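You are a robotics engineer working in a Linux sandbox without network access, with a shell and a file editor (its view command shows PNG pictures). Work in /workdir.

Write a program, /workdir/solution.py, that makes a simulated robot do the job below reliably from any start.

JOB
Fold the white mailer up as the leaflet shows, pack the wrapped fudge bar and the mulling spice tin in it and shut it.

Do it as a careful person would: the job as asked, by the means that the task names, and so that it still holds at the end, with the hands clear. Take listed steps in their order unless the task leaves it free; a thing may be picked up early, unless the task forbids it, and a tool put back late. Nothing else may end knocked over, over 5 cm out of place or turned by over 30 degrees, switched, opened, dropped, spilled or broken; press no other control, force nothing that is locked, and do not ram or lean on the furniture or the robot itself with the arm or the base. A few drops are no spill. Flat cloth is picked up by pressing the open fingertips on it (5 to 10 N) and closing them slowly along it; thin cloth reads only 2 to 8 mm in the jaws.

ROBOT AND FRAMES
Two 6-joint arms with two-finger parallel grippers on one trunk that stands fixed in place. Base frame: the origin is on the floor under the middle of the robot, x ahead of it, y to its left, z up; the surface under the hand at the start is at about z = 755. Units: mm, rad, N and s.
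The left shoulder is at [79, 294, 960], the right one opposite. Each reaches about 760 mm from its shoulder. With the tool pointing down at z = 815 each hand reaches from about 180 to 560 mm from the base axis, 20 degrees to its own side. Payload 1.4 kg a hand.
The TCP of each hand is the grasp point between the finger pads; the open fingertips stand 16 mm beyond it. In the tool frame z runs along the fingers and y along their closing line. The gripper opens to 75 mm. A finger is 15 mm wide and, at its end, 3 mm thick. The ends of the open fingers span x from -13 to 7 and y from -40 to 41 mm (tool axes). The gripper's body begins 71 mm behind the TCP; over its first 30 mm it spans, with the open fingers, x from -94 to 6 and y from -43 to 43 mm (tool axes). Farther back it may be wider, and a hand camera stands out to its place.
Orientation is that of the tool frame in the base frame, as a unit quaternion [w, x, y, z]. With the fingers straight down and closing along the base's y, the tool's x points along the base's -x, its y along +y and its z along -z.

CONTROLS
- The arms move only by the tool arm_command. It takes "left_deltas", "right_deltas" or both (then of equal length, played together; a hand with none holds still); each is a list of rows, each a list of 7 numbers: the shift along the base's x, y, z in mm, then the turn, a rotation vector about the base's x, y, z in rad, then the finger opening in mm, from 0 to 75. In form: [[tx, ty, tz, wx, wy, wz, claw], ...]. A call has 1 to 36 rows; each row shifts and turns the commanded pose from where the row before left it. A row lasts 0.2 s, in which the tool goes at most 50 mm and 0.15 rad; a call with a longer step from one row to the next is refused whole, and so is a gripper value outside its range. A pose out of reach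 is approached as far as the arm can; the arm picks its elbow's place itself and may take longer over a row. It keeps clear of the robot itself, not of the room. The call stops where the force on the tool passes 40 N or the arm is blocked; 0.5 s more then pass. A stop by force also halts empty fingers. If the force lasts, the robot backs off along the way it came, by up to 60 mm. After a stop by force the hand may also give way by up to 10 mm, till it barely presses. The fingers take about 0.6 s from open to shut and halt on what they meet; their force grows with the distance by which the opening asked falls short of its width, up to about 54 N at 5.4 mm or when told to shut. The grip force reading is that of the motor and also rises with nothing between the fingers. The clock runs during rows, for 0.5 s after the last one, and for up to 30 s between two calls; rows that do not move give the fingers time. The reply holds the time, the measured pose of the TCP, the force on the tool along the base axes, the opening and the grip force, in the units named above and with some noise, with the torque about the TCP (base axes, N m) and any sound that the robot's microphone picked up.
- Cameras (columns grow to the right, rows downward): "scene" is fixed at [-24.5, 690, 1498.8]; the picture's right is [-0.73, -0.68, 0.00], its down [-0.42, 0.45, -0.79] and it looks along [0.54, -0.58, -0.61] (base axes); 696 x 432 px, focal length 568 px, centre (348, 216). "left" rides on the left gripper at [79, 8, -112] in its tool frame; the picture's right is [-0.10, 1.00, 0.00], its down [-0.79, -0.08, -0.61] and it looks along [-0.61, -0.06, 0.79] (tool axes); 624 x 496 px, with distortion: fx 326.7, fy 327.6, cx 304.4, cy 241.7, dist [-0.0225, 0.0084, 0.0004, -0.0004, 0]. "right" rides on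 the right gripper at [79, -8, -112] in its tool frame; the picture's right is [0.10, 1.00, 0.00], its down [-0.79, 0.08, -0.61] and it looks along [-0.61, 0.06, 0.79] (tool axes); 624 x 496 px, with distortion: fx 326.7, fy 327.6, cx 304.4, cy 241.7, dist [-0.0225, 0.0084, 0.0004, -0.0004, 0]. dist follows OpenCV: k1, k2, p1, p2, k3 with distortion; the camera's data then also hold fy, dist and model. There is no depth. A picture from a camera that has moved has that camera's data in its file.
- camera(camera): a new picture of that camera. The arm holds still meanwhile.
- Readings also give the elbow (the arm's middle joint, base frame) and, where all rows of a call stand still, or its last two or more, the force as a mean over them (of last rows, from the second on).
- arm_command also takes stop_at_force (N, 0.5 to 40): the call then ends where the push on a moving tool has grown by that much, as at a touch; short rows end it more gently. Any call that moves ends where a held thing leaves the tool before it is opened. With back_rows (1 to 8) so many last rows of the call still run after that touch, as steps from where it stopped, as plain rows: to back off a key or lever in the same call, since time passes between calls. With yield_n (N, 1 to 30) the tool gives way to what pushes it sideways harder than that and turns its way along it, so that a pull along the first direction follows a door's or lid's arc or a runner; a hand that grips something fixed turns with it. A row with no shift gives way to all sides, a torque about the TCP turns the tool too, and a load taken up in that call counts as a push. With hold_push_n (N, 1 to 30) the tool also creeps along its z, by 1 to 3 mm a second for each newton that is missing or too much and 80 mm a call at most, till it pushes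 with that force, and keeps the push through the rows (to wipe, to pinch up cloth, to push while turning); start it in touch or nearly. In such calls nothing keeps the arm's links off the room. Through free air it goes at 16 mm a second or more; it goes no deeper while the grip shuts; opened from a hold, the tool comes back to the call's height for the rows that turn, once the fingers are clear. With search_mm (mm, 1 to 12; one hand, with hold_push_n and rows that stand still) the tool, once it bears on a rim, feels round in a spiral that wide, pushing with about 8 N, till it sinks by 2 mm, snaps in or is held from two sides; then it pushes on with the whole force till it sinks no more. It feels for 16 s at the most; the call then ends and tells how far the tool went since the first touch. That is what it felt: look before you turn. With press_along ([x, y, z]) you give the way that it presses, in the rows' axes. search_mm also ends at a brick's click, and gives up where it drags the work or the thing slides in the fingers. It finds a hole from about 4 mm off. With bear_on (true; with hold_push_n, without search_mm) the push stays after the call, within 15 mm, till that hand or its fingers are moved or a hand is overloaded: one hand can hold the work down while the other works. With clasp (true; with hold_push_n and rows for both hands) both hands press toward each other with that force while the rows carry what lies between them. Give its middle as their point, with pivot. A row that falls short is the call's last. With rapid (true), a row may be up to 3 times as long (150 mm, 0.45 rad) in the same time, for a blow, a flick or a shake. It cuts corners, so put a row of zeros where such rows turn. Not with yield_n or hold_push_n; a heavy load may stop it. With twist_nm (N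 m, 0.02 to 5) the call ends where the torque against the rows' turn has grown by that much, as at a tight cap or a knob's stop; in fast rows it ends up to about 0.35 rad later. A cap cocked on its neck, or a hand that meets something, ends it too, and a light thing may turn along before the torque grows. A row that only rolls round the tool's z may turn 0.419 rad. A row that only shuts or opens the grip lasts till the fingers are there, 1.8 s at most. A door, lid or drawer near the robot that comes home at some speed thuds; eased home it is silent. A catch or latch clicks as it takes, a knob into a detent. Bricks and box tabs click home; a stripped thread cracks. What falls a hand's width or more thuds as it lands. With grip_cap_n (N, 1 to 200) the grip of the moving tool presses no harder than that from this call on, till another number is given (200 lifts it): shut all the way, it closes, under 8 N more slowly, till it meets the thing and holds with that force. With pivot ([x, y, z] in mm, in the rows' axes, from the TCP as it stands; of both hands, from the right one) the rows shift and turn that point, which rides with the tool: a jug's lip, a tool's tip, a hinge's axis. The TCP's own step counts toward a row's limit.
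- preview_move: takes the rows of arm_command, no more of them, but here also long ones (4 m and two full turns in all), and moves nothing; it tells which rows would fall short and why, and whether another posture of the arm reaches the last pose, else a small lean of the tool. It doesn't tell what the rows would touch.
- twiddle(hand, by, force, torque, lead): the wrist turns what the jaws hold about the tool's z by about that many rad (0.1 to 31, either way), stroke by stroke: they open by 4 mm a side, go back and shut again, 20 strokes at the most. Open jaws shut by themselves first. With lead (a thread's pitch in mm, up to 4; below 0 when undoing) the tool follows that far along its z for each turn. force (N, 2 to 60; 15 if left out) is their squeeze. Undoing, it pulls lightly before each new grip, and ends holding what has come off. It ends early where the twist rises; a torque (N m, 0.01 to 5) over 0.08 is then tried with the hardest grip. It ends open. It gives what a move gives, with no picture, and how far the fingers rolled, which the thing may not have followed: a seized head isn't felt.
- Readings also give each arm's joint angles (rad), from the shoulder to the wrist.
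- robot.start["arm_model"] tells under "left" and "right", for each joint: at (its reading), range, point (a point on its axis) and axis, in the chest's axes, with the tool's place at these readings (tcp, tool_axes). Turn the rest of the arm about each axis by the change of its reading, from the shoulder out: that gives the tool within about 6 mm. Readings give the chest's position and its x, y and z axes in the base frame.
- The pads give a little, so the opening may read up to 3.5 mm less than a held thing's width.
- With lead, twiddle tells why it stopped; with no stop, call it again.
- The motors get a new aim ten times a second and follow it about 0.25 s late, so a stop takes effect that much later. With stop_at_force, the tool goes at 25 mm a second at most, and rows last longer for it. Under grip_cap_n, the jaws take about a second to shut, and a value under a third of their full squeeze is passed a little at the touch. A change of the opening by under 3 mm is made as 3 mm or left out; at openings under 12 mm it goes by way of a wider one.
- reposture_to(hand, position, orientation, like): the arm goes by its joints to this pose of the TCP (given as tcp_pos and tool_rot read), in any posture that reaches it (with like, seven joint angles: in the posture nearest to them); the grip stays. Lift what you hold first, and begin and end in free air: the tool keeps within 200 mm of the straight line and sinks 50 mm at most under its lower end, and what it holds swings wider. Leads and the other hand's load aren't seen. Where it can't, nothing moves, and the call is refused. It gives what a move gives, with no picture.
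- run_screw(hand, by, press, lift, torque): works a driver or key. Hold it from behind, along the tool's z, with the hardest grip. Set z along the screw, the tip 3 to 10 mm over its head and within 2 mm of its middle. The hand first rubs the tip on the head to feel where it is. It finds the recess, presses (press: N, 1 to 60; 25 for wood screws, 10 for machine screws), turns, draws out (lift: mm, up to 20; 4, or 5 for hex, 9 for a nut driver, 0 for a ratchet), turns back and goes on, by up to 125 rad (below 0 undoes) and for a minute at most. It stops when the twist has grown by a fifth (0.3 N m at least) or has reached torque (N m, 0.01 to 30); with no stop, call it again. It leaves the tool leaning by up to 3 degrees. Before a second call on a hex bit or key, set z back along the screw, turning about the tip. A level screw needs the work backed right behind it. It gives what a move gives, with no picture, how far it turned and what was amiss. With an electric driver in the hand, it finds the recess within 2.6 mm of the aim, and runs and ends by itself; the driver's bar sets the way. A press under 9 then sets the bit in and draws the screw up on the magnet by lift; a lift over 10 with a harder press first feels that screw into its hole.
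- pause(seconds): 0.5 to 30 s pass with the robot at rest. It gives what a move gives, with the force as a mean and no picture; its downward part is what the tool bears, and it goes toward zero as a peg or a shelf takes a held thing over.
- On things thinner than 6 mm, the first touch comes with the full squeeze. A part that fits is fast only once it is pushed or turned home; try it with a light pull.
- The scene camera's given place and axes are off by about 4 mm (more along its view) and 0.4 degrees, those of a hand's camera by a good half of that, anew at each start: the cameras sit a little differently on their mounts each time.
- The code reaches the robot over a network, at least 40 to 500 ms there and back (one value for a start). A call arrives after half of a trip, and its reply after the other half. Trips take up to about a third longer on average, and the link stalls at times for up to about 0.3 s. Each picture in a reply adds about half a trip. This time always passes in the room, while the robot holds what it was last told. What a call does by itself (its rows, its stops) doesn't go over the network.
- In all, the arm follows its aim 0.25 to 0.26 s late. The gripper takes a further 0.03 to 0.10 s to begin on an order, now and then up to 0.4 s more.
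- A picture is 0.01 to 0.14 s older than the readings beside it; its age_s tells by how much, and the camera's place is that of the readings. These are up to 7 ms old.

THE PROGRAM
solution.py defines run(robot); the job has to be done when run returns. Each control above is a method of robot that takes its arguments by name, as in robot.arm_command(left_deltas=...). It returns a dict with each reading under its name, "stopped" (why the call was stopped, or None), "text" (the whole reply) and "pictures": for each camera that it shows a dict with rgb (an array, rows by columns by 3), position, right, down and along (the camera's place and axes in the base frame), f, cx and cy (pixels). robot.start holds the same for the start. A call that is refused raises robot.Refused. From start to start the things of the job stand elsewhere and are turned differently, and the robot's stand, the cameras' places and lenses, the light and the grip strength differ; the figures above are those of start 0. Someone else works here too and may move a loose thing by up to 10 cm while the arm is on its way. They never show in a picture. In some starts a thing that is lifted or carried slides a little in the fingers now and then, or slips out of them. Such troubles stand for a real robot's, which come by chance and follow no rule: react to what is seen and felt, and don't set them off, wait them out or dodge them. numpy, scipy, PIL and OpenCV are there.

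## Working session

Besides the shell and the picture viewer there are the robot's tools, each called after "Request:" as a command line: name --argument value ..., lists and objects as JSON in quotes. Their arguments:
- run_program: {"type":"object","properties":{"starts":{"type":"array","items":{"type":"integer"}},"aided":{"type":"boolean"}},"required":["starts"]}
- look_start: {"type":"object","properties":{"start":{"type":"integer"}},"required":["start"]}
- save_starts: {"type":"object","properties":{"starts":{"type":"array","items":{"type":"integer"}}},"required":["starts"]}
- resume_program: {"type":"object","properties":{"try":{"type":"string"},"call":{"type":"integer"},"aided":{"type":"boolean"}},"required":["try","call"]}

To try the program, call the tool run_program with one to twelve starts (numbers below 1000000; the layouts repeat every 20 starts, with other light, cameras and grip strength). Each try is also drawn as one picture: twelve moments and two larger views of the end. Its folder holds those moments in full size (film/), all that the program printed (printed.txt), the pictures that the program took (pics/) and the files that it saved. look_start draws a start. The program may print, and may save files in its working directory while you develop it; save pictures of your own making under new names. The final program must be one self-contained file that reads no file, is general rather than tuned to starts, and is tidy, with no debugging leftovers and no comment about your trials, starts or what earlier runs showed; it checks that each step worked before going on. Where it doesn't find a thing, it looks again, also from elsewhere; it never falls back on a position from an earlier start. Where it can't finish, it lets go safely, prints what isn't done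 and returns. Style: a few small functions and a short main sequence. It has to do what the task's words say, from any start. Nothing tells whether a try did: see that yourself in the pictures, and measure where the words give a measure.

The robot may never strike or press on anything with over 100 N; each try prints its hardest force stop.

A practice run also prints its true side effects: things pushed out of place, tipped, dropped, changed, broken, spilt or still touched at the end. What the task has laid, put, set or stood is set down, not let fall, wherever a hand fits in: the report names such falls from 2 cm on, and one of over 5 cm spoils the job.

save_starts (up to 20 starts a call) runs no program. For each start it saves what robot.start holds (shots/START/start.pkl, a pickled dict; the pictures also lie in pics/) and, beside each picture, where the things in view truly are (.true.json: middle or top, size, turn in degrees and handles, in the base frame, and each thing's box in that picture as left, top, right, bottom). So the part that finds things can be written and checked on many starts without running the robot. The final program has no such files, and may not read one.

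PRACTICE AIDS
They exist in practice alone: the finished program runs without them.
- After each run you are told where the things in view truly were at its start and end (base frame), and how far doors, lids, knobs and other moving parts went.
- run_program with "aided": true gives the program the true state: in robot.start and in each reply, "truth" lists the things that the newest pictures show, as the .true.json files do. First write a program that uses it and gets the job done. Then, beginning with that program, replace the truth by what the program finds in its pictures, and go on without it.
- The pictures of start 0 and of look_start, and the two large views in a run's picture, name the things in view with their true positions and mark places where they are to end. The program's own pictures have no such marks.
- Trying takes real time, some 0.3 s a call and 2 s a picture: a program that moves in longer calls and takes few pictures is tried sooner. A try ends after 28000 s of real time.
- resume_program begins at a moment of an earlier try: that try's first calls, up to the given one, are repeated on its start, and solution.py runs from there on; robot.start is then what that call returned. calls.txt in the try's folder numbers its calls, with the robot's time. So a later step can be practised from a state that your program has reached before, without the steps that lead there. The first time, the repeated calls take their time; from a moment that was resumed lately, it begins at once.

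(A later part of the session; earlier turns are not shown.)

View /workdir/tmp/b.png

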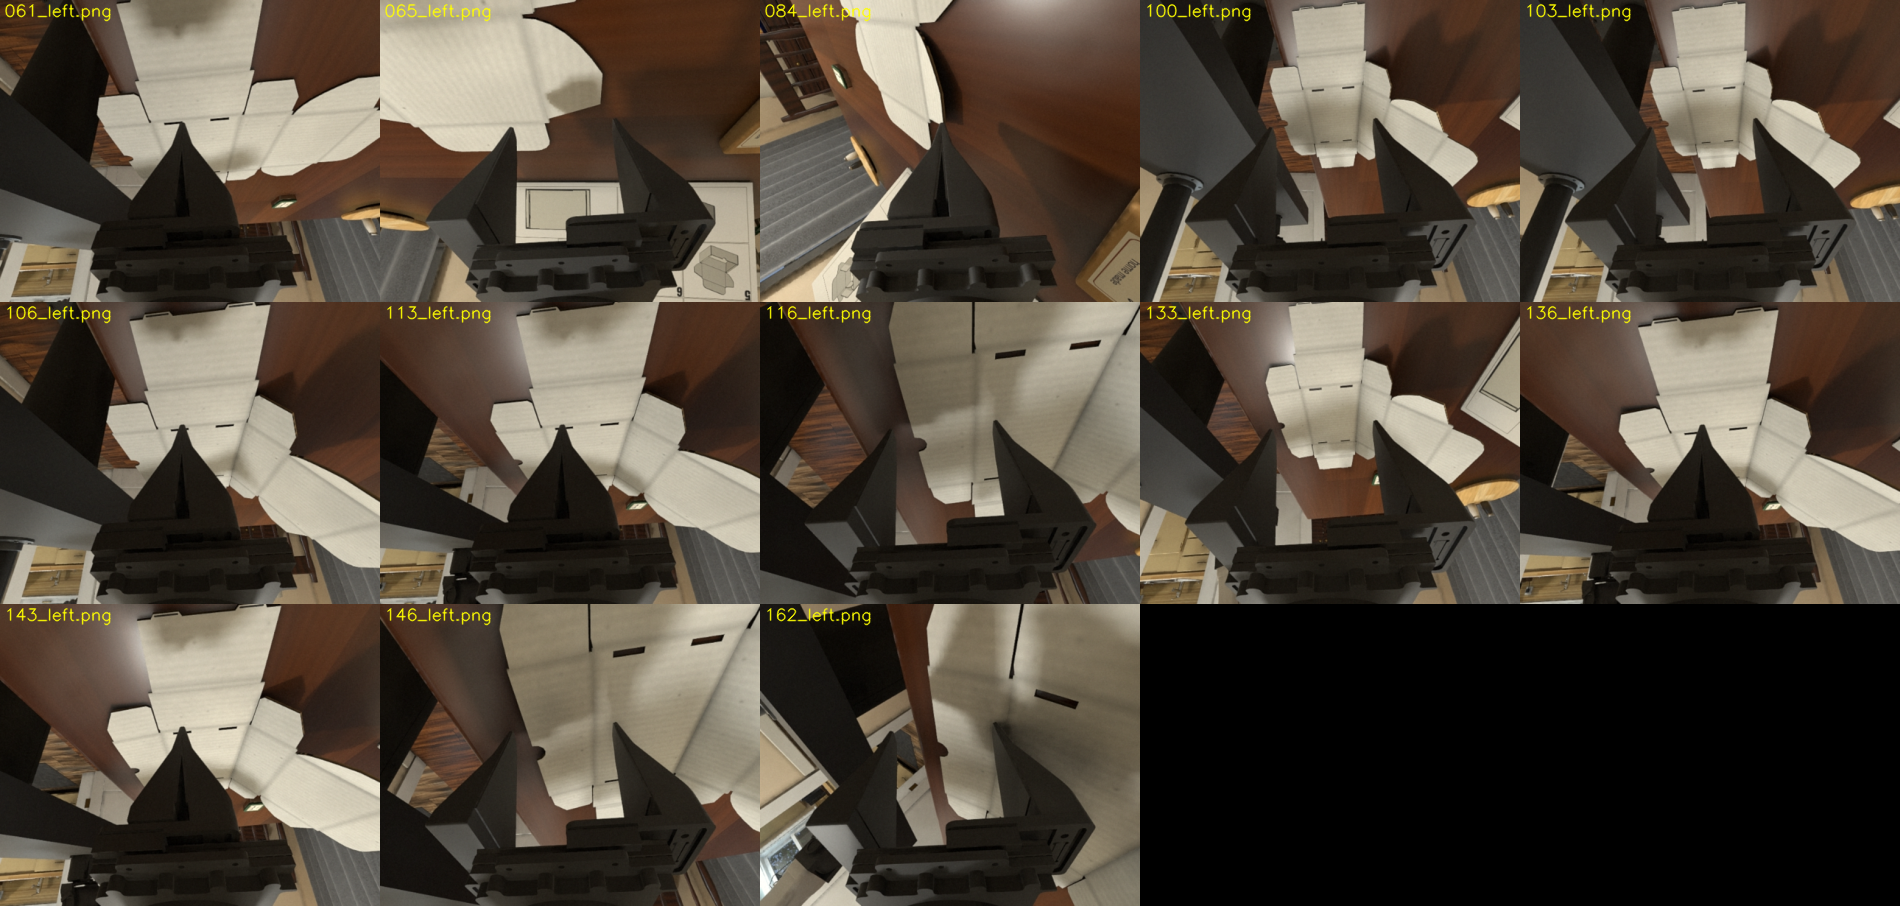

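View /workdir/runs/085_start247/film.png

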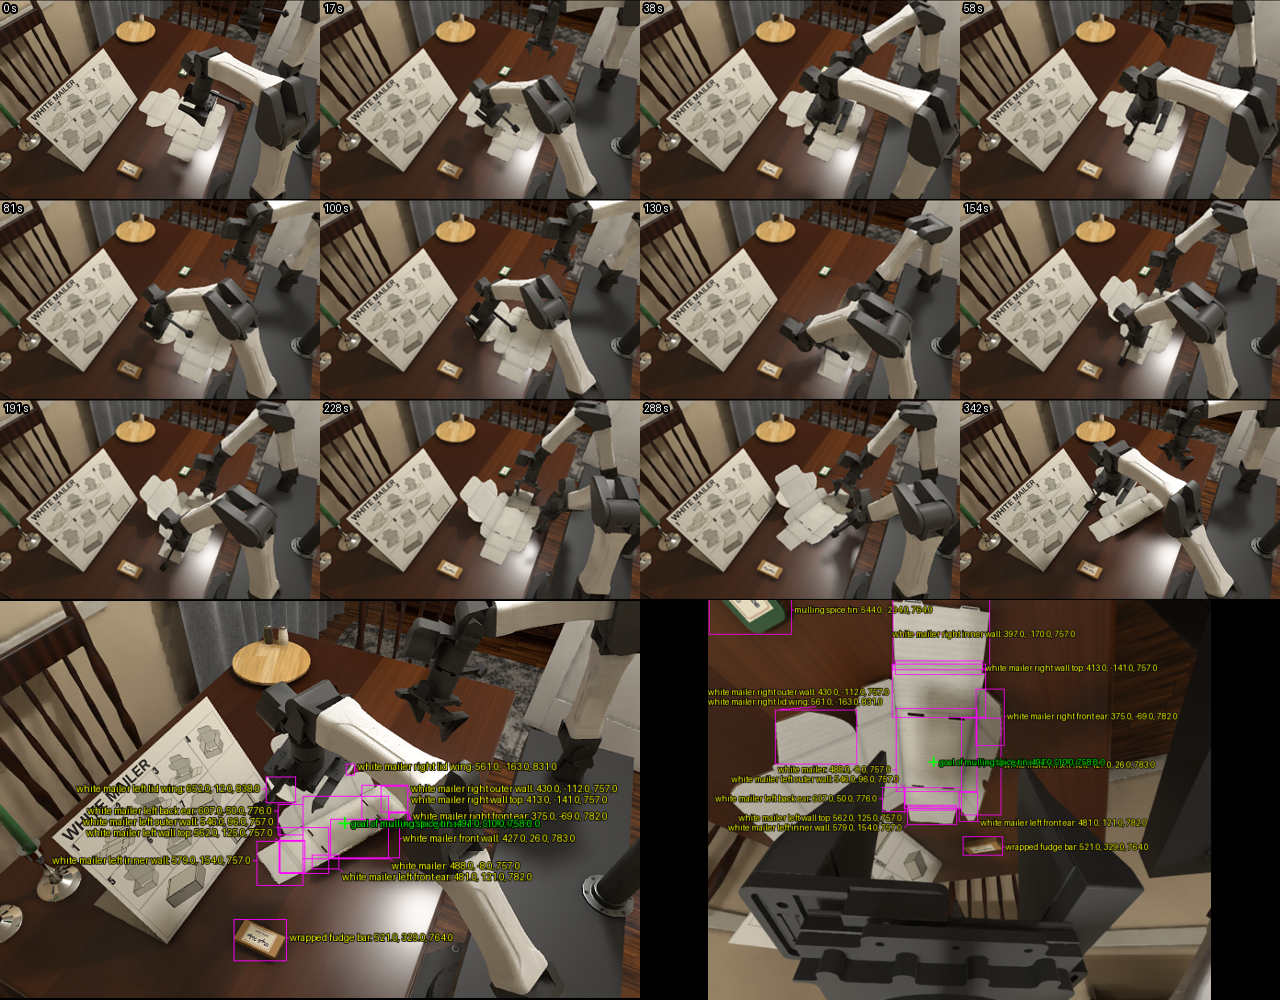

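```bash
cd /workdir; ls; cat build.sh; diff -r src_076 src_085; wc -l src/*.py
```

```text
__pycache__
build.sh
chk.py
clr.py
core.py
dev.py
devrun.py
exp499.py
exp_common.py
fake.py
last.sh
mk.sh
o.sh
pics
plan.py
runs
sheet.py
shots
sol.py
solution.py
src
src_063
src_065
src_066
src_066b
src_067
src_068
src_069
src_070
src_073
src_076
src_085
start0
sub.py
tmp
tr.sh
vis.py
#!/bin/bash
cd /workdir; cat src/a_base.py src/b_bench.py src/c_steps.py > sol.py; python3 -c "import sol"
diff -r src_076/b_bench.py src_085/b_bench.py
36a37,39
>     def check_hold(self, s):
>         require(np.linalg.norm(self.trail(s)) < 25, f'the {SIDES[s]} hand has slipped off the mailer')
> 
60c63
<     def steer(self, paths, limit=5):
---
>     def steer(self, paths, limit=5, holder=None):
62c65,66
<         paths maps a hand to its waypoints and to the axes along which it makes up for that."""
---
>         paths maps a hand to its waypoints and to the axes along which it makes up for that.
>         It stops if the holder, a hand that leans on the mailer, slips off."""
66a71,72
>             if holder:
>                 self.check_hold(holder)
diff -r src_076/c_steps.py src_085/c_steps.py
6,7c6,8
< def leaning(b, s, pose, force, grip):
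<     """Keep a hand pressed down on the mailer meanwhile."""
---
> def leaning(b, s, pose, force, grip, line=None):
>     """Keep a hand pressed on the mailer meanwhile. The soft arm drifts as it takes up the load: given a line (a value
>     of y), the hand is set down anew until its fingertips rest on it."""
9,10c10,19
<     b.go(s, pose, At(pose, down(force)), step=5)
<     require(np.linalg.norm(b.trail(s)) < 25, f'the {SIDES[s]} hand has slipped off the mailer')
---
>     for _ in range(6):
>         b.go(s, pose, At(pose, force), step=5)
>         b.check_hold(s)
>         miss = 0 if line is None else line - b.tips(s)[1, 3]
>         if abs(miss) < 1.2:
>             break
>         pose = shift(y=np.clip(0.6 * miss, -2, 2)) @ pose
>         b.go(s, b.aim(s), shift(z=30) @ pose, shift(z=7) @ pose)
>     else:
>         raise Stuck(f'the {SIDES[s]} hand does not come to rest where it should')
126c135
<         with leaning(b, RIGHT, hand(RIGHT, (-10, 30, 3), -80, 35), 15, 0):
---
>         with leaning(b, RIGHT, hand(RIGHT, (-10, 30, 3), -80, 35), down(15), 0):
169c178
<         with leaning(b, RIGHT, hand(RIGHT, (-10, 160, 3), -90, 38), 22, 75):
---
>         with leaning(b, RIGHT, hand(RIGHT, (-10, 160, 3), -90, 38), down(22), 75):
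194c203
<     with leaning(b, RIGHT, hand(RIGHT, (5, 178, 3), -90, 38), 22, 75):
---
>     with leaning(b, RIGHT, hand(RIGHT, (5, 178, 3), -90, 38), down(22), 75):
643c652
<     b.steer({LEFT: (path, (1, 0, 1))}, 3)
---
>     b.steer({LEFT: (path, (1, 0, 1))}, 3, holder=RIGHT)
674,675c683,685
<     """The right hand leans on the side wall, clear of the wing that slides in past it."""
<     rim = hand(RIGHT, (0, 84.5, 64), -90, 61)
---
>     """The right hand leans on the side wall's narrow top, clear of the wing that slides in past it. That top slopes
>     outward, so the hand pushes a little inward too."""
>     rim = hand(RIGHT, (0, 85, 64), -90, 61)
677a688,690
>     if b.angles['lid'] < 20 and distance(b.mailer, WORK_PLACE) > 20:
>         with holding_front(b, LEFT):
>             survey(b, RIGHT, loose)
683c696
<         with leaning(b, RIGHT, rim, 17, 64):
---
>         with leaning(b, RIGHT, rim, vec(0, 4.5, -17), 64, line=-86.8):
  596 src/a_base.py
  242 src/b_bench.py
  745 src/c_steps.py
 1583 total
```

```bash
cd /workdir; cat src/c_steps.py
```

```text
# ---------------------------------------------------------------- holding the mailer

@contextmanager
def leaning(b, s, pose, force, grip, line=None):
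    """Keep a hand pressed on the mailer meanwhile. The soft arm drifts as it takes up the load: given a line (a value
    of y), the hand is set down anew until its fingertips rest on it."""
    b.go(s, At(shift(z=50) @ pose, grip=grip), shift(z=7) @ pose)
    for _ in range(6):
        b.go(s, pose, At(pose, force), step=5)
        b.check_hold(s)
        miss = 0 if line is None else line - b.tips(s)[1, 3]
        if abs(miss) < 1.2:
            break
        pose = shift(y=np.clip(0.6 * miss, -2, 2)) @ pose
        b.go(s, b.aim(s), shift(z=30) @ pose, shift(z=7) @ pose)
    else:
        raise Stuck(f'the {SIDES[s]} hand does not come to rest where it should')
    yield
    pose = b.aim(s)
    b.go(s, pose, shift(z=70) @ pose)
    park(b, s)


@contextmanager
def holding_front(b, s):
    """Grip the front wall, set it upright, bring the mailer to the work place by it and keep it down there."""
    def grip_at(angle):
        return panel_poses({'front': angle})['front'] @ rigid(ry(-90), (-98, s * 41, 1.5)) @ hand(s, (0, 0, 0), -90, 45)
    pose = grip_at(b.angles['front'])
    b.go(s, At(shift(-12, s * 70, 100) @ pose, grip=32), withdrawn(pose, 50), pose)
    b.grip(s, 0)
    require(b.arms[s].width > 0.7, 'the front wall is not between the fingers')
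    b.mailer, b.angles['front'] = WORK_PLACE, 88
    b.go(s, grip_at(88), step=8)
    b.settle(s)
    b.go(s, At(grip_at(88), down(8)))
    yield
    pose = b.aim(s)
    b.go(s, pose, *[At(pose, grip=30)] * 4, withdrawn(pose, 50), shift(-12, s * 70, 100) @ pose)
    park(b, s)


@contextmanager
def holding_lid(b, s, force):
    """Grip the raised lid from the side, set the back wall upright by it and keep it pressed down."""
    def grip_at(angles):
        return panel_poses(angles)['lid'] @ rigid(ry(90), (150, s * 62, 1.5)) @ hand(s, (0, 0, 0), -90, 72)
    pose = grip_at(b.angles)
    b.go(s, hand(s, (20, 230, 160), -90, 55), At(withdrawn(pose, 110), grip=34), pose)
    b.grip(s, 0, rows=4)
    require(b.arms[s].width > 0.7, 'the lid is not between the fingers')
    b.angles.update(back=89, lid=0)
    b.go(s, At(grip_at(b.angles), down(force)), step=8)
    yield
    pose = b.aim(s)
    b.go(s, pose, *[At(pose, grip=34)] * 4, withdrawn(pose, 110))
    park(b, s)


def short_of_leaflet(b, x, y, beyond):
    """A place for the mailer that lies only so far beyond its first one, behind which the leaflet stands."""
    return shift(min(x, b.first_place[0, 3] + beyond), y, TABLE)


def drag(b, goal, loose={}):
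    """Slide the blank to a place on the table, with both hands pressed on its side flaps."""
    poses = {s: hand(s, (-15, 170, 3), -90, 22) for s in SIDES}
    for _ in range(5):
        b.move({s: [At(shift(z=60) @ pose, grip=0)] for s, pose in poses.items()}, step=45)
        b.approach(LEFT, shift(z=60) @ poses[LEFT], loose)
        way = inv(b.mailer) @ goal
        if np.linalg.norm(way[:3, 3]) < 12 and abs(yaw_of(way)) < 4:
            return
        ends = {s: blend(np.eye(4), way, 1.35) @ pose for s, pose in poses.items()}
        pushes = {s: down(6) + 2.7 * unit((ends[s] - poses[s])[:3, 3]) for s in SIDES}
        b.move({s: [shift(z=7) @ pose] for s, pose in poses.items()})
        b.move({s: [pose, At(pose, down(6)), At(pose, pushes[s]), At(ends[s], pushes[s]), At(ends[s], down(3))]
                for s, pose in poses.items()}, step=12)
        b.move({s: [end, shift(z=30) @ end] for s, end in ends.items()})
        b.mailer = goal
    raise Stuck('the mailer does not slide')


# ---------------------------------------------------------------- front and back walls

def spring(angle, rest):
    """The torque (N mm) with which the crease of the front or back wall resists."""
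    return 6 * np.clip(angle - rest, 0, 0.3 * angle + 12)


def peel(b, name, crease, out, length, behind, yaw, pitch, force):
    """Bend a flat panel up a little: one fingertip leans behind its crease, the other hooks its edge, the hand tips."""
    out, width = vec(*out, 0), length + behind
    wide = min(75, width + 9)

    def at(angle, span, grip=None, force=0, lever=1, height=0):
        R = turn(angle * np.cross(out, (0, 0, 1)))
        middle = vec(*crease, CARD + height) - behind * out + R @ out * span / 2
        return At(rigid(R, middle) @ hand(LEFT, (0, 0, 0), yaw, pitch), down(force), grip,
                  np.cross(down(force), lever * R @ out * span / 2))
    b.approach(LEFT, at(-4, wide, wide, height=40))
    b.go(LEFT, at(-4, wide, height=8))
    b.settle(LEFT)
    b.go(LEFT, at(-4, wide), at(-4, wide, force=4, lever=0), at(-4, wide, force=force, lever=0.4), step=4)
    b.go(LEFT, *[at(-4, width, length - 6, force, 0.4)] * 7, grip_cap_n=12)
    for angles in ((4, 12, 20), (29, 38)):
        b.go(LEFT, *[at(a, width - 1 - a / 10, force=force) for a in angles])
    b.wait(4)
    b.go(LEFT, at(30, width - 6, wide, 5), at(23, wide, force=1), at(19, wide, height=8), grip_cap_n=FREE_GRIP)
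    b.go(LEFT, shift(*4 * out[:2], 40) @ b.aim(LEFT))
    b.angles[name] = 16


def from_side(x, y, z):
    """The left hand laid over to its side, so that its fingers can reach in under a panel."""
    return hand(LEFT, (x, y, z), roll=-52)


def raise_lid(b):
    """Get a fingertip under the lid, by way of its left wing, and swing it up so that the back wall stays half up."""
    def under(angle, rest=0, y=None):
        radius, R = np.interp(angle, (10, 55, 85), (112, 105, 95)), ry(-angle)
        y = y or np.interp(angle, (10, 70), (82, 72))
        force = (spring(angle, rest) + 30 * R[0, 0]) / radius * R[:, 2] + (0, -1.5 * max(0, 1 - angle / 80), 0)
        return At(from_side(*(R @ (radius, y, -2) + (54, 0, 4))), force)
    survey(b, LEFT, {'back': (0, 70)})
    if b.angles['back'] < 25:
        drag(b, short_of_leaflet(b, 312, 30, 8))
        park(b, RIGHT)
        if b.angles['left wing'] < 10:
            peel(b, 'left wing', (176, 77.3), (0, 1), 53.7, 12, 0, 20, 22)
        b.go(LEFT, At(hand(LEFT, (170, 150, 70), 0, 10, -25), grip=0))
        with leaning(b, RIGHT, hand(RIGHT, (-10, 30, 3), -80, 35), down(15), 0):
            b.approach(LEFT, from_side(170, 160, 35), {'left wing': (0, 45)})
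            require(b.angles['left wing'] >= 10, 'the left wing stays flat')
            b.go(LEFT, from_side(170, 142, 9))
            b.settle(LEFT)
            b.go(LEFT, from_side(170, 130, 5), At(from_side(168, 84, 5), (0, -2, 0)), step=6)
            b.go(LEFT, *[under(a) for a in range(5, 97, 7)], step=8)
            b.wait(8)
            b.go(LEFT, *[under(a, 50, 78) for a in range(85, 40, -10)], *[under(33, y=y).pose for y in (100, 180)],
                 step=12)
            b.go(LEFT, hand(LEFT, (60, 220, 110), -45, 15, -25))
        b.angles['back'] = 45
        survey(b, LEFT, {'back': (0, 70), 'left wing': (0, 45)})
    require(b.angles['back'] >= 25, 'the lid stays flat')


def ears_of(wall):
    """A wall's ears get bent back a little as it is folded."""
    return {part(s, wall + ' ear'): (-18, 3) for s in SIDES}


def fold_front(b):
    """Push the front wall up and far enough over that it springs back to upright."""
    def at(angle, rest, gap=0, lift=0):
        over, torque = np.interp(angle, (80, 100), (0, 1)), 0.75 * spring(angle, rest)
        (x, y, z), _ = on_panel('front', (-116, -55, 0), {'front': angle})
        edge, on_edge = vec(x - 1 - gap, y, max(3, z + lift - 12)), min(5, torque / 62 / np.sin(np.radians(angle)))
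        face, normal = on_panel('front', (-104, -55, -2), {'front': angle})
        pose = rigid(ry(np.interp(angle, (20, 100), (-25, -10))), edge + over * (face - edge))
        force = (1 - over) * vec(on_edge, 0, 0) + over * normal * torque / 50
        return At(pose @ hand(LEFT, (0, 0, 0), -90, 28), force, 0)
    loose = {'front': (0, 100), 'back': (20, 70)}
    survey(b, LEFT, loose)
    for _ in range(2):
        if b.angles['front'] < 14:
            drag(b, shift(x=12) @ WORK_PLACE, {'back': (20, 70)})
            park(b, RIGHT)
            peel(b, 'front', (-54, 50), (-1, 0), 62, 6, -90, 10, 18)
            survey(b, LEFT, loose)
    rest = b.angles['front']
    require(rest >= 10, 'the front wall stays flat')
    if rest < 74:
        b.go(LEFT, at(rest, rest, 12, 60))
        with leaning(b, RIGHT, hand(RIGHT, (-10, 160, 3), -90, 38), down(22), 75):
            b.go(LEFT, at(rest, rest, 12, 20))
            b.settle(LEFT)
            b.go(LEFT, at(rest, rest, 12), step=4)
            for angles in np.split(np.linspace(rest, 135, 16), 4):
                b.go(LEFT, *[at(a, rest) for a in angles], step=6)
            b.go(LEFT, At(at(150, rest).pose, (3, 0, -12)))
            b.wait(10)
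            b.go(LEFT, at(135, 85), at(120, 85), at(100, 85), at(85, 85, 5), at(75, 85, 10, 60), step=10)
            park(b, LEFT)
        b.angles.update({'front': 87, **dict.fromkeys(ears_of('front'), -8)})
        survey(b, LEFT, {**loose, **ears_of('front')})
    require(b.angles['front'] >= 74, 'the front wall does not stand')


def push_back_wall(b):
    """Push the back wall over by the lid, far enough that it springs back to upright."""
    def at(angle, rest, y=70):
        radius, torque = np.interp(angle, (90, 125), (90, 80)), 0.75 * spring(angle, rest)
        angles, rub = {'back': angle, 'lid': torque * (1 - 61 / radius) / 5.4}, np.interp(angle, (70, 95), (0.35, 0))
        point, normal = on_panel('lid', (54 + radius, y, -2.5), angles)
        return At(from_side(*point), torque / radius * (normal - rub * ry(90) @ normal))
    rest = b.angles['back']
    drag(b, short_of_leaflet(b, 382, 0, 72))
    park(b, LEFT, RIGHT)
    with leaning(b, RIGHT, hand(RIGHT, (5, 178, 3), -90, 38), down(22), 75):
        b.go(LEFT, At(hand(LEFT, (60, 200, 100), -45, 15, -25), grip=0), *[from_side(116, y, 22) for y in (172, 78)])
        for angles in np.split(np.linspace(rest - 3, 132, 12), 4):
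            b.go(LEFT, *[at(a, rest) for a in angles], step=8)
            b.wait(2)
        b.go(LEFT, At(at(149, rest).pose, (-3, 0, -12)))
        b.wait(10)
        b.go(LEFT, *[at(a, 85) for a in (135, 120, 110, 100, 85, 68)], step=10)
        b.go(LEFT, at(68, 85, 190), hand(LEFT, (40, 230, 110), -45, 15, -25))
    b.angles.update({'back': 86, **dict.fromkeys(ears_of('back'), -8)})


def fold_back(b):
    """The side walls only lock if the back wall stays all but upright, so it gets a second push if it needs one."""
    loose = {'front': (55, 100), 'back': (20, 100)}
    survey(b, LEFT, loose)
    for _ in range(2):
        if b.angles['back'] < 85:
            push_back_wall(b)
            survey(b, LEFT, {**loose, **ears_of('back')}, ({}, {'back': 50}))
    require(b.angles['back'] >= 80, 'the back wall does not stand')


# ---------------------------------------------------------------- ears and side walls

WALLS = {'front': (55, 100), 'back': (55, 100)}
ENDS = {-1: 'front', 1: 'back'}


def flatten_wing(b):
    """Twist the left wing, by which the lid was lifted, back out of the hand's way."""
    def at(angle, **others):
        wing = panel_poses({**b.angles, **others, 'left wing': angle})['left wing']
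        return wing @ rigid(ry(90), (172, 103.3, 1.5)) @ hand(LEFT, (0, 0, 0), -90, 40)
    pose = at(b.angles['left wing'])
    b.go(LEFT, At(withdrawn(pose, 60), grip=40), pose)
    b.grip(LEFT, 0, 20)
    b.go(LEFT, at(-14, back=88, lid=0), step=8)
    b.wait(3)
    pose = at(0, back=88, lid=0)
    b.go(LEFT, pose, *[At(pose, grip=40)] * 3, withdrawn(pose, 60), grip_cap_n=FREE_GRIP)
    b.angles['left wing'] = 0


def push_ear(b, s, end):
    """Push an ear in with the shut fingers, far enough that it springs back to square."""
    name = part(s, ENDS[end] + ' ear')

    def at(angle, rest, gap=0):
        lever = np.interp(angle, (0, 45), (43, 34))
        height, pitch = np.interp(angle, (10, 60), (84 + 4 * end, 80)), np.interp(angle, (10, 60), (52 + 5 * end, 43))
        point, normal = on_panel(name, (end * height, s * (85.3 + lever), -gap), {**b.angles, name: angle})
        point += (end * np.interp(angle, (0, 60, 110, 160), (9, 2, 0, -2.5)),
                  s * np.interp(angle, (0, 60, 120, 160), (0, 5, 5, 1)), max(0, height - 52 - point[2]))
        pose = shift(*point) @ hand(s, (0, 0, 0), -90, pitch, 10 + 15 * end)
        return At(pose, normal * np.clip(1.4 * (angle - rest), 0, 25 + angle / 4) / lever)
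    rest = b.angles[name]
    pose = at(rest, rest, 9).pose
    b.go(s, At(hand(s, (0, 200, 90), -90, 35), grip=0), shift(0, s * 50, 35) @ pose, shift(0, s * 35, 5) @ pose, pose)
    b.settle(s)
    for angles in np.split(np.linspace(rest, 145 + 4 * end, 15), 3):
        b.go(s, *[at(a, rest) for a in angles], step=8)
    b.wait(8)
    b.go(s, *[at(a, 95) for a in (135, 120, 100, 80)], step=8)
    b.go(s, shift(0, s * 70, 25) @ b.aim(s))
    b.angles[name] = 89


def fold_ear(b, s, end):
    """The other hand keeps the ear's wall upright meanwhile."""
    name = part(s, ENDS[end] + ' ear')

    def measure(loose={}):
        view = survey(b, s, {**WALLS, **loose})
        b.angles[name] = ear_angle(view, b.mailer, b.angles, name)
    survey(b, -s, WALLS)
    with holding_lid(b, -s, 7) if end > 0 else holding_front(b, -s):
        measure({part(s, 'wing'): (-5, 40)})
        if s == LEFT and b.angles['left wing'] > 10:
            flatten_wing(b)
            measure()
        if b.angles[name] < 78:
            push_ear(b, s, end)
            measure()
    require(b.angles[name] >= 78, f'the {name} does not stay in')


def side_wall(s, outer=90, top=82, inner=98):
    """The angles of a side wall's three creases; locked, unless others are given."""
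    return {part(s, 'outer'): outer, part(s, 'top'): top, part(s, 'inner'): inner}


def rolling(s, total):
    """One fingertip on a side flap that is rolled up by a total angle; later the other one backs the outer wall."""
    outer = min(90, total * np.interp(total, (0, 120), (0.8, 0.75)))
    angles = side_wall(s, outer, (total - outer) / 2, (total - outer) / 2)
    lever = np.interp(total, (60, 120, 180, 270), (48, 45, 42, 40))
    depth = np.interp(total, (0, 180, 240), (2.5, 2, 0))
    (x, y, z), normal = on_panel(part(s, 'inner'), (0, s * (155.6 + lever), -depth), angles)
    grip = np.interp(total, (125, 160, 200, 235, 270), (0, 72, 72, 48, 12))
    pitch, roll = np.interp(total, (10, 70), (0, 30)), np.interp(total, (20, 100, 180), (-52, -38, 0))
    force = normal * np.interp(total, (0, 30, 120, 200, 270), (0, 0.8, 1.5, 2.5, 0))
    return At(hand(s, (x, s * y, max(z, 6)), 0, pitch, roll) @ shift(y=s * grip / 2), force, grip)


def roll_side(b, s):
    """Lift a flat side flap and roll it over the ears; the other hand tips the mailer to let a finger under it."""
    holder = b.aim(-s)
    b.go(s, At(hand(s, (0, 255, 70), roll=-52), grip=0), hand(s, (0, 245, 19), roll=-52))
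    b.settle(s)
    b.go(-s, holder, about(vec(0, -s * 88, 0), rx(s * 9)) @ holder, step=6)
< truncated lines 314-416 >
...e):
    """Slide the item, which lies at a pose in the room, toward the shoulder under the fingertips."""
    s = item.side
    x, y, _ = pose[:3, 3] - b.arms[s].points[0]
    top = inv(b.mailer) @ rigid(rz(np.degrees(np.arctan2(y, x))), (*pose[:2, 3], TABLE + item.size[2]))

    def at(x, z, force=0):
        return At(top @ hand(LEFT, (x, 0, z), 0, 40), force * (top[:3, :3] @ (-0.4, 0, -1)), 14)
    b.go(s, at(-60, 60), at(-5, 10))
    b.settle(s)
    b.go(s, at(-5, 0), at(-5, 0, 3), at(-85, 0, 3), at(-85, 0), step=6)
    b.go(s, at(-95, 60))


def find(b, item):
    """The item's pose in the room, once it lies where the hand can take it."""
    for _ in range(3):
        pose = search(b, item)
        if easiest_way(b, item.side, level(pose), 10) is not None:
            return pose
        draw_nearer(b, item, pose)
    raise Stuck(f'the {item.name} lies out of reach')


def cramped(pose):
    """Whether the folded mailer would be in the way of a hand's camera, in taking an item at a pose in the room."""
    x, y, _ = apply(inv(WORK_PLACE) @ pose, (-155, 0, 0))
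    return x < 110 and abs(y) < 175


def hovering(pose, height):
    """The fingertips' pose over an item, from which the hand's camera sees it."""
    return shift(z=height) @ pose @ shift(x=-0.3 * height) @ GRASP


def easiest_way(b, s, pose, margin=0):
    """How to turn and lean the hand, to take an item at a pose in the room: as upright as leaves the arm some play.
    Gives None if it is out of reach, or would be if it lay farther off by the margin."""
    arm = b.arms[s]
    pose = shift(*margin * unit(pose[:2, 3] - arm.points[0, :2])) @ pose

    def ease(way):
        path = [blend(arm.tool(arm.q) @ TIP, hovering(pose @ way, 70), f) for f in np.linspace(0.2, 1, 5)]
        joints = [arm.q]
        try:
            for tips in path + [pose @ way @ GRASP, shift(z=75) @ pose @ way @ GRASP]:
                joints.append(arm.joints_for(tips, joints[-1]))
        except Stuck:
            return 0
        play = np.degrees(np.min([joints[-3:] - arm.limits[:, 0], arm.limits[:, 1] - joints[-3:]]))
        return (play > 4) * (10 + min(play, 14) + play / 100 - way[2, 3] - 6 * cramped(pose @ way))
    way = max((rigid(rz(yaw) @ rx(lean), (0, 0, abs(lean) / 2)) for yaw in (0, 180) for lean in (0, 6, -6)), key=ease)
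    return way if ease(way) else None


def pick(b, item, pose):
    """Home in on the item, seen at a pose in the room, and grip it softly. Gives its pose in the mailer's frame."""
    s, width = item.side, item.size[1]
    way, pose, height = easiest_way(b, s, level(pose)), inv(b.mailer) @ level(pose), 70
    require(way is not None, f'the {item.name} lies out of reach')
    for _ in range(6):
        b.go(s, At(hovering(pose @ way, height), grip=75))
        b.settle(s)
        seen = spot(b.look(s), item, b.mailer @ pose, 50)
        require(seen is not None, f'the {item.name} is not where it was seen')
        seen = inv(b.mailer) @ level(seen)
        seen = min(seen, seen @ rigid(rz(180)), key=lambda turned: abs(yaw_of(inv(pose) @ turned)))
        steady, pose = distance(seen, pose) < 8 and abs(yaw_of(inv(pose) @ seen)) < 8, seen
        if steady and height < 70:
            break
        height = 28 if steady else 70
    tips = pose @ way @ GRASP
    b.go(s, At(tips, grip=width + 16), At(tips, down(2)), step=6)
    b.go(s, *[At(tips, down(1), width + 8)] * 2)
    b.grip(s, 0, 5, rows=6)
    require(holds(b, item), f'the {item.name} is not between the fingers')
    return pose @ way


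def holds(b, item):
    return abs(b.arms[item.side].width - item.size[1]) < 5


def set_down(b, item, tips):
    """Lower the item till it rests, with the fingertips at that pose, let go of it and lift the hand."""
    s = item.side
    b.go(s, shift(z=5) @ tips, At(tips, down(2)), step=6)
    b.go(s, *[At(tips, grip=item.size[1] + 7)] * 4, grip_cap_n=FREE_GRIP)
    b.go(s, shift(z=25) @ tips, shift(z=100) @ tips @ shift(x=15), step=12)


def clear_work_place(b, item):
    """If the item lies where the mailer and the hands will need room, swing it outward, just above the table."""
    s, pose = item.side, find(b, item)
    x, y = corners(item, pose)
    if np.any((x < 490) & (s * y < 285)) or cramped(pose @ easiest_way(b, s, level(pose))):
        pose, shoulder = pick(b, item, pose), b.arms[s].points[0]
        x, y, _ = (b.mailer @ pose)[:3, 3]
        goal = inv(b.mailer) @ about(shoulder, rz(np.degrees((s * 360 - y) / (x - shoulder[0])))) @ b.mailer @ pose
        b.go(s, shift(z=10) @ pose @ GRASP, shift(z=10) @ goal @ GRASP, step=15)
        kept = holds(b, item)
        set_down(b, item, goal @ GRASP)
        require(kept, f'the {item.name} has slipped')
        b.last_seen[item] = b.mailer @ goal
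    park(b, s)


def hold_on_item(b, item, view):
    """The fingertips' pose in the frame of the item that they carry, as the picture shows it."""
    require(holds(b, item), f'the {item.name} has slipped')
    tips = b.mailer @ b.tips(item.side)
    seen = spot(view, item, tips @ inv(GRASP), 25, vec(3, 3, 5, 2, 10, 3))
    if seen is None:
        return GRASP
    hold = inv(seen) @ tips
    return min(hold, rigid(rz(180)) @ hold, key=lambda turned: np.linalg.norm(turn_of(turned @ inv(GRASP))))


def carry_in(b, item, pose):
    """Carry the item from its pose to its place in the mailer; if the mailer is lost from sight, put it back."""
    s, goal, origin = item.side, shift(3, item.side * 30, CARD), b.mailer @ pose
    beside = shift(-25, s * 240, 95) @ GRASP
    b.go(s, shift(z=20) @ pose @ GRASP, shift(z=75) @ pose @ GRASP, beside, shift(x=-25, z=90) @ goal @ GRASP, step=25)
    try:
        hold = hold_on_item(b, item, b.approach(s, shift(z=75) @ goal @ GRASP, PLAY))
    except Stuck:
        if holds(b, item):
            b.go(s, beside, shift(z=75) @ inv(b.mailer) @ origin @ GRASP, step=25)
            set_down(b, item, inv(b.mailer) @ origin @ GRASP)
        raise
    b.go(s, shift(z=40) @ goal @ hold, step=10)
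    b.settle(s)
    set_down(b, item, goal @ hold)
    park(b, s)


def pack(b, item):
    survey(b, item.side)
    pose, in_place = look_inside(b, item)
    if not in_place:
        carry_in(b, item, pick(b, item, find(b, item) if pose is None else pose))
        require(look_inside(b, item)[1], f'the {item.name} does not lie in its place')


# ---------------------------------------------------------------- shutting the lid

def bend_flap(b):
    """The right hand holds the lid while the left pushes the tuck flap over."""
    def at(angle, force, gap=0):
        point, normal = on_panel('flap', (267, 35, -gap), {'back': 89, 'flap': angle})
        return At(hand(LEFT, point, -90, 58), force * normal, 0)
    rest = b.angles['flap']
    with holding_lid(b, RIGHT, 0):
        lid = b.aim(RIGHT)
        behind = at(0, 0, 20).pose
        b.go(LEFT, At(hand(LEFT, (60, 170, 230), -90, 55), grip=0), withdrawn(behind, 50), behind, at(rest, 0, 8))
        b.settle(LEFT)
        path = [at(a, np.interp(a - rest, (0, 30, 100), (0, 2, 3.5)), 1.5) for a in np.linspace(rest, 135, 20)]
        b.steer({LEFT: (path, (1, 0, 1)), RIGHT: ([At(lid, -at.force * (1, 0, 0)) for at in path], (1, 0, 0))})
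        b.wait(6)
        b.move({LEFT: [at(115, 2.5), at(95, 1), at(75, 0), at(65, 0, 5)], RIGHT: [lid] * 2}, step=8)
        b.go(LEFT, shift(0, 130, 15) @ b.aim(LEFT))
        park(b, LEFT)
    b.angles['flap'] = 78


def fold_flap(b):
    loose = {'lid': (-12, 20), 'flap': (-25, 100)}
    survey(b, LEFT, loose)
    if b.angles['flap'] < 62:
        bend_flap(b)
        survey(b, LEFT, loose)
    require(b.angles['flap'] >= 62, 'the tuck flap does not stay bent')


def fold_wing(b, s):
    """Push a wing in by its edge, then pinch it flat against the lid, so that it springs back to square."""
    name = part(s, 'wing')

    def front_tip(x, y, yaw=-90, grip=50):
        return At(hand(s, (x, y, 105), yaw, 75) @ shift(y=s * grip / 2), grip=grip)

    def at(angle, rest):
        load = np.interp(angle, (60, 105), (3.5, 0)) * (rest < 90)
        (x, y, _), normal = on_panel(name, (157, s * 114.3, 0), {'back': 89.5 + load, 'lid': load, name: angle})
        force = normal * np.interp(angle - rest, (0, 30, 110, 140), (0, 1.8, 2.5, 0))
        return front_tip(x, s * y, grip=np.interp(angle, (120, 150), (66, 58)) - x)._replace(force=force)
    loose = {'lid': (-12, 20), name: (-10, 115)}
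    survey(b, -s)
    with holding_front(b, -s):
        survey(b, s, loose)
        b.go(s, At(hand(s, (30, 220, 140), -90, 55), grip=50), front_tip(80, 170, -75), front_tip(80, 104, -75))
        b.settle(s)
        b.go(s, front_tip(50, 104, -75), front_tip(7, 101, -75)._replace(force=(-3.2, 0, 0)), step=5)
        for angles in np.split(np.linspace(70, 158, 10), 2):
            b.go(s, *[at(a, 0) for a in angles], step=8)
        b.wait(6)
        b.go(s, *[at(a, 93) for a in (140, 120, 100, 85)], step=8)
        b.go(s, shift(y=s * 80) @ b.aim(s))
        park(b, s)
    b.angles[name] = 92
    survey(b, s, loose)
    require(b.angles[name] >= 85, f'the {name} does not stay in')


def astride(front, rear):
    """The left hand's pose and opening that put its fingertips on two points."""
    across = rear - front
    return hand(LEFT, (front + rear) / 2, -90, 25, np.degrees(np.arctan2(across[2], across[0]))), np.linalg.norm(across)


def push_lid(lid, force, grip, slope=0, lever=69, gap=0):
    """The rear fingertip on the back of the lid."""
    point, normal = on_panel('lid', (115 + lever, 0, -gap), {'back': 89.5, 'lid': lid})
    return At(astride(point - ry(-slope) @ (grip, 0, 0), point)[0], force * normal, grip)


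def pinch_lid(lid, flap, rest, gap=0):
    """One fingertip on the lid and one on its flap, with the force that keeps both bent from their angles at rest."""
    angles = {'back': 89.5, 'lid': lid, 'flap': flap}
    (front, on_flap), (rear, on_lid) = on_panel('flap', (251, 0, -gap), angles), on_panel('lid', (184, 0, 0), angles)
    flap_force, torque = 3.8 * (flap - rest['flap']) / 31, 35 + 3.9 * (lid - rest['lid'])
    lid_force = max(0.2, (torque - flap_force * (31 + 105 * np.cos(np.radians(flap)))) / 69)
    pose, grip = astride(front, rear)
    return At(pose, lid_force * on_lid + flap_force * on_flap, grip)


def bend_lid(b):
    """Push the lid well over, so that it stays a third shut and the fingers can get astride it and its flap."""
    rest = b.angles['lid']
    start = push_lid(rest, 0, 0, lever=88, gap=10)
    b.go(LEFT, At(shift(0, 110, 70) @ start.pose, grip=0), shift(z=55) @ start.pose)
    b.settle(LEFT)
    b.go(LEFT, start, step=10)
    path = [push_lid(a, np.interp(a - rest, (0, 20, 50), (0, 1.6, 2.6)), 0, 0, 88, 1.5)
            for a in np.linspace(rest, 57, 12)]
    b.steer({LEFT: (path, (1, 0, 1))}, 3, holder=RIGHT)
    b.wait(8)
    b.go(LEFT, push_lid(45, 1, 0, 0, 88), push_lid(30, 0, 0, 0, 88, 5), step=8)
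    b.go(LEFT, shift(z=50) @ b.aim(LEFT))
    b.angles['lid'] = 33


def tuck_flap(b):
    """With the lid half down, bend the flap under and steer it in behind the front wall. Gives the fingers' opening."""
    rest = b.angles
    start, lid = push_lid(rest['lid'], 0, 74, -10, 72, 4), np.clip(rest['lid'] + 8, 47, 51)
    b.go(LEFT, At(shift(0, 60, 70) @ start.pose, grip=74), shift(z=45) @ start.pose)
    b.settle(LEFT)
    b.go(LEFT, start, push_lid(lid, np.clip((lid - rest['lid']) / 12, 0, 1), 74, -9), step=6)
    path = [pinch_lid(lid, rest['flap'], rest, gap) for gap in (9, 4)]
    path += [pinch_lid(lid, flap, rest) for flap in np.linspace(rest['flap'] + 6, 116, 6)]
    path += [pinch_lid(a, 116, rest) for a in (*np.linspace(lid + 2, 68, 7), 68)]
    b.steer({LEFT: (path, (1, 0, 1.5))}, 4)
    return path[-1].grip


def press_lid(b, grip):
    """Let go of the flap, which has entered, and press the lid home with the rear fingertip."""
    stages = (70, 4, 26), (72, 4, 18), (74, 4, 11), (77, 4, 5), (80, 4, 0), (85, 5, -2), (91, 8, -4)
    b.go(LEFT, *[push_lid(lid, force, grip + 3.1 * k, slope) for k, (lid, force, slope) in enumerate(stages)], step=6)
    b.wait(5)
    b.go(LEFT, b.aim(LEFT), shift(z=50) @ b.aim(LEFT))
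    park(b, LEFT)


def shut_lid(b):
    """The right hand leans on the side wall's narrow top, clear of the wing that slides in past it. That top slopes
    outward, so the hand pushes a little inward too."""
    rim = hand(RIGHT, (0, 85, 64), -90, 61)
    loose = {'lid': (-12, 92), 'flap': (50, 120)}
    survey(b, LEFT, loose, ({}, {'lid': 10, 'flap': 78}))
    if b.angles['lid'] < 20 and distance(b.mailer, WORK_PLACE) > 20:
        with holding_front(b, LEFT):
            survey(b, RIGHT, loose)
    if b.angles['lid'] < 82:
        b.go(RIGHT, At(shift(0, -60, 50) @ rim, grip=64))
        b.approach(RIGHT, hand(RIGHT, (0, 105, 94), -90, 52))
        b.go(RIGHT, shift(0, -8, 30) @ rim)
        b.settle(RIGHT)
        with leaning(b, RIGHT, rim, vec(0, 4.5, -17), 64, line=-86.8):
            survey(b, LEFT, loose)
            if b.angles['lid'] < 25:
                bend_lid(b)
                survey(b, LEFT, {**loose, 'lid': (-12, 65)})
            require(b.angles['lid'] >= 25, 'the lid does not bend')
            press_lid(b, tuck_flap(b))
    for s in SIDES:
        survey(b, s, {'lid': (20, 92)}, ({'back': 90, 'lid': 91, 'flap': 88}, {'lid': 52, 'flap': 65}))
        require(b.angles['lid'] >= 82, 'the lid does not stay shut')


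# ---------------------------------------------------------------- the job

STEPS = (('find the mailer', find_mailer),
         ('find the fudge bar', partial(clear_work_place, item=FUDGE)),
         ('find the spice tin', partial(clear_work_place, item=TIN)),
         ('raise the lid', raise_lid),
         ('fold the front wall up', fold_front),
         ('fold the back wall up', fold_back),
         *[(f'fold the {SIDES[s]} {ENDS[end]} ear in', partial(fold_ear, s=s, end=end)) for end in ENDS for s in SIDES],
         ('lock the left side wall', partial(lock_side, s=LEFT)),
         ('lock the right side wall', partial(lock_side, s=RIGHT)),
         ('pack the fudge bar', partial(pack, item=FUDGE)),
         ('pack the spice tin', partial(pack, item=TIN)),
         ('fold the tuck flap', fold_flap),
         ('fold the left wing', partial(fold_wing, s=LEFT)),
         ('fold the right wing', partial(fold_wing, s=RIGHT)),
         ('shut the lid', shut_lid))


def attempt(b, step, tries=6):
    """Do a step, which checks its own result. After a failure let go and begin it anew."""
    for _ in range(tries):
        try:
            step(b)
            return True
        except (Stuck, b.robot.Refused) as trouble:
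            print('Trouble:', trouble)
            let_go(b)
    return False


def run(robot):
    b = Bench(robot)
    for k, (_, step) in enumerate(STEPS):
        if not attempt(b, step):
            print('Not done:', '; '.join(what for what, _ in STEPS[k:]))
            return
    print('The mailer is folded, packed and shut.')
```

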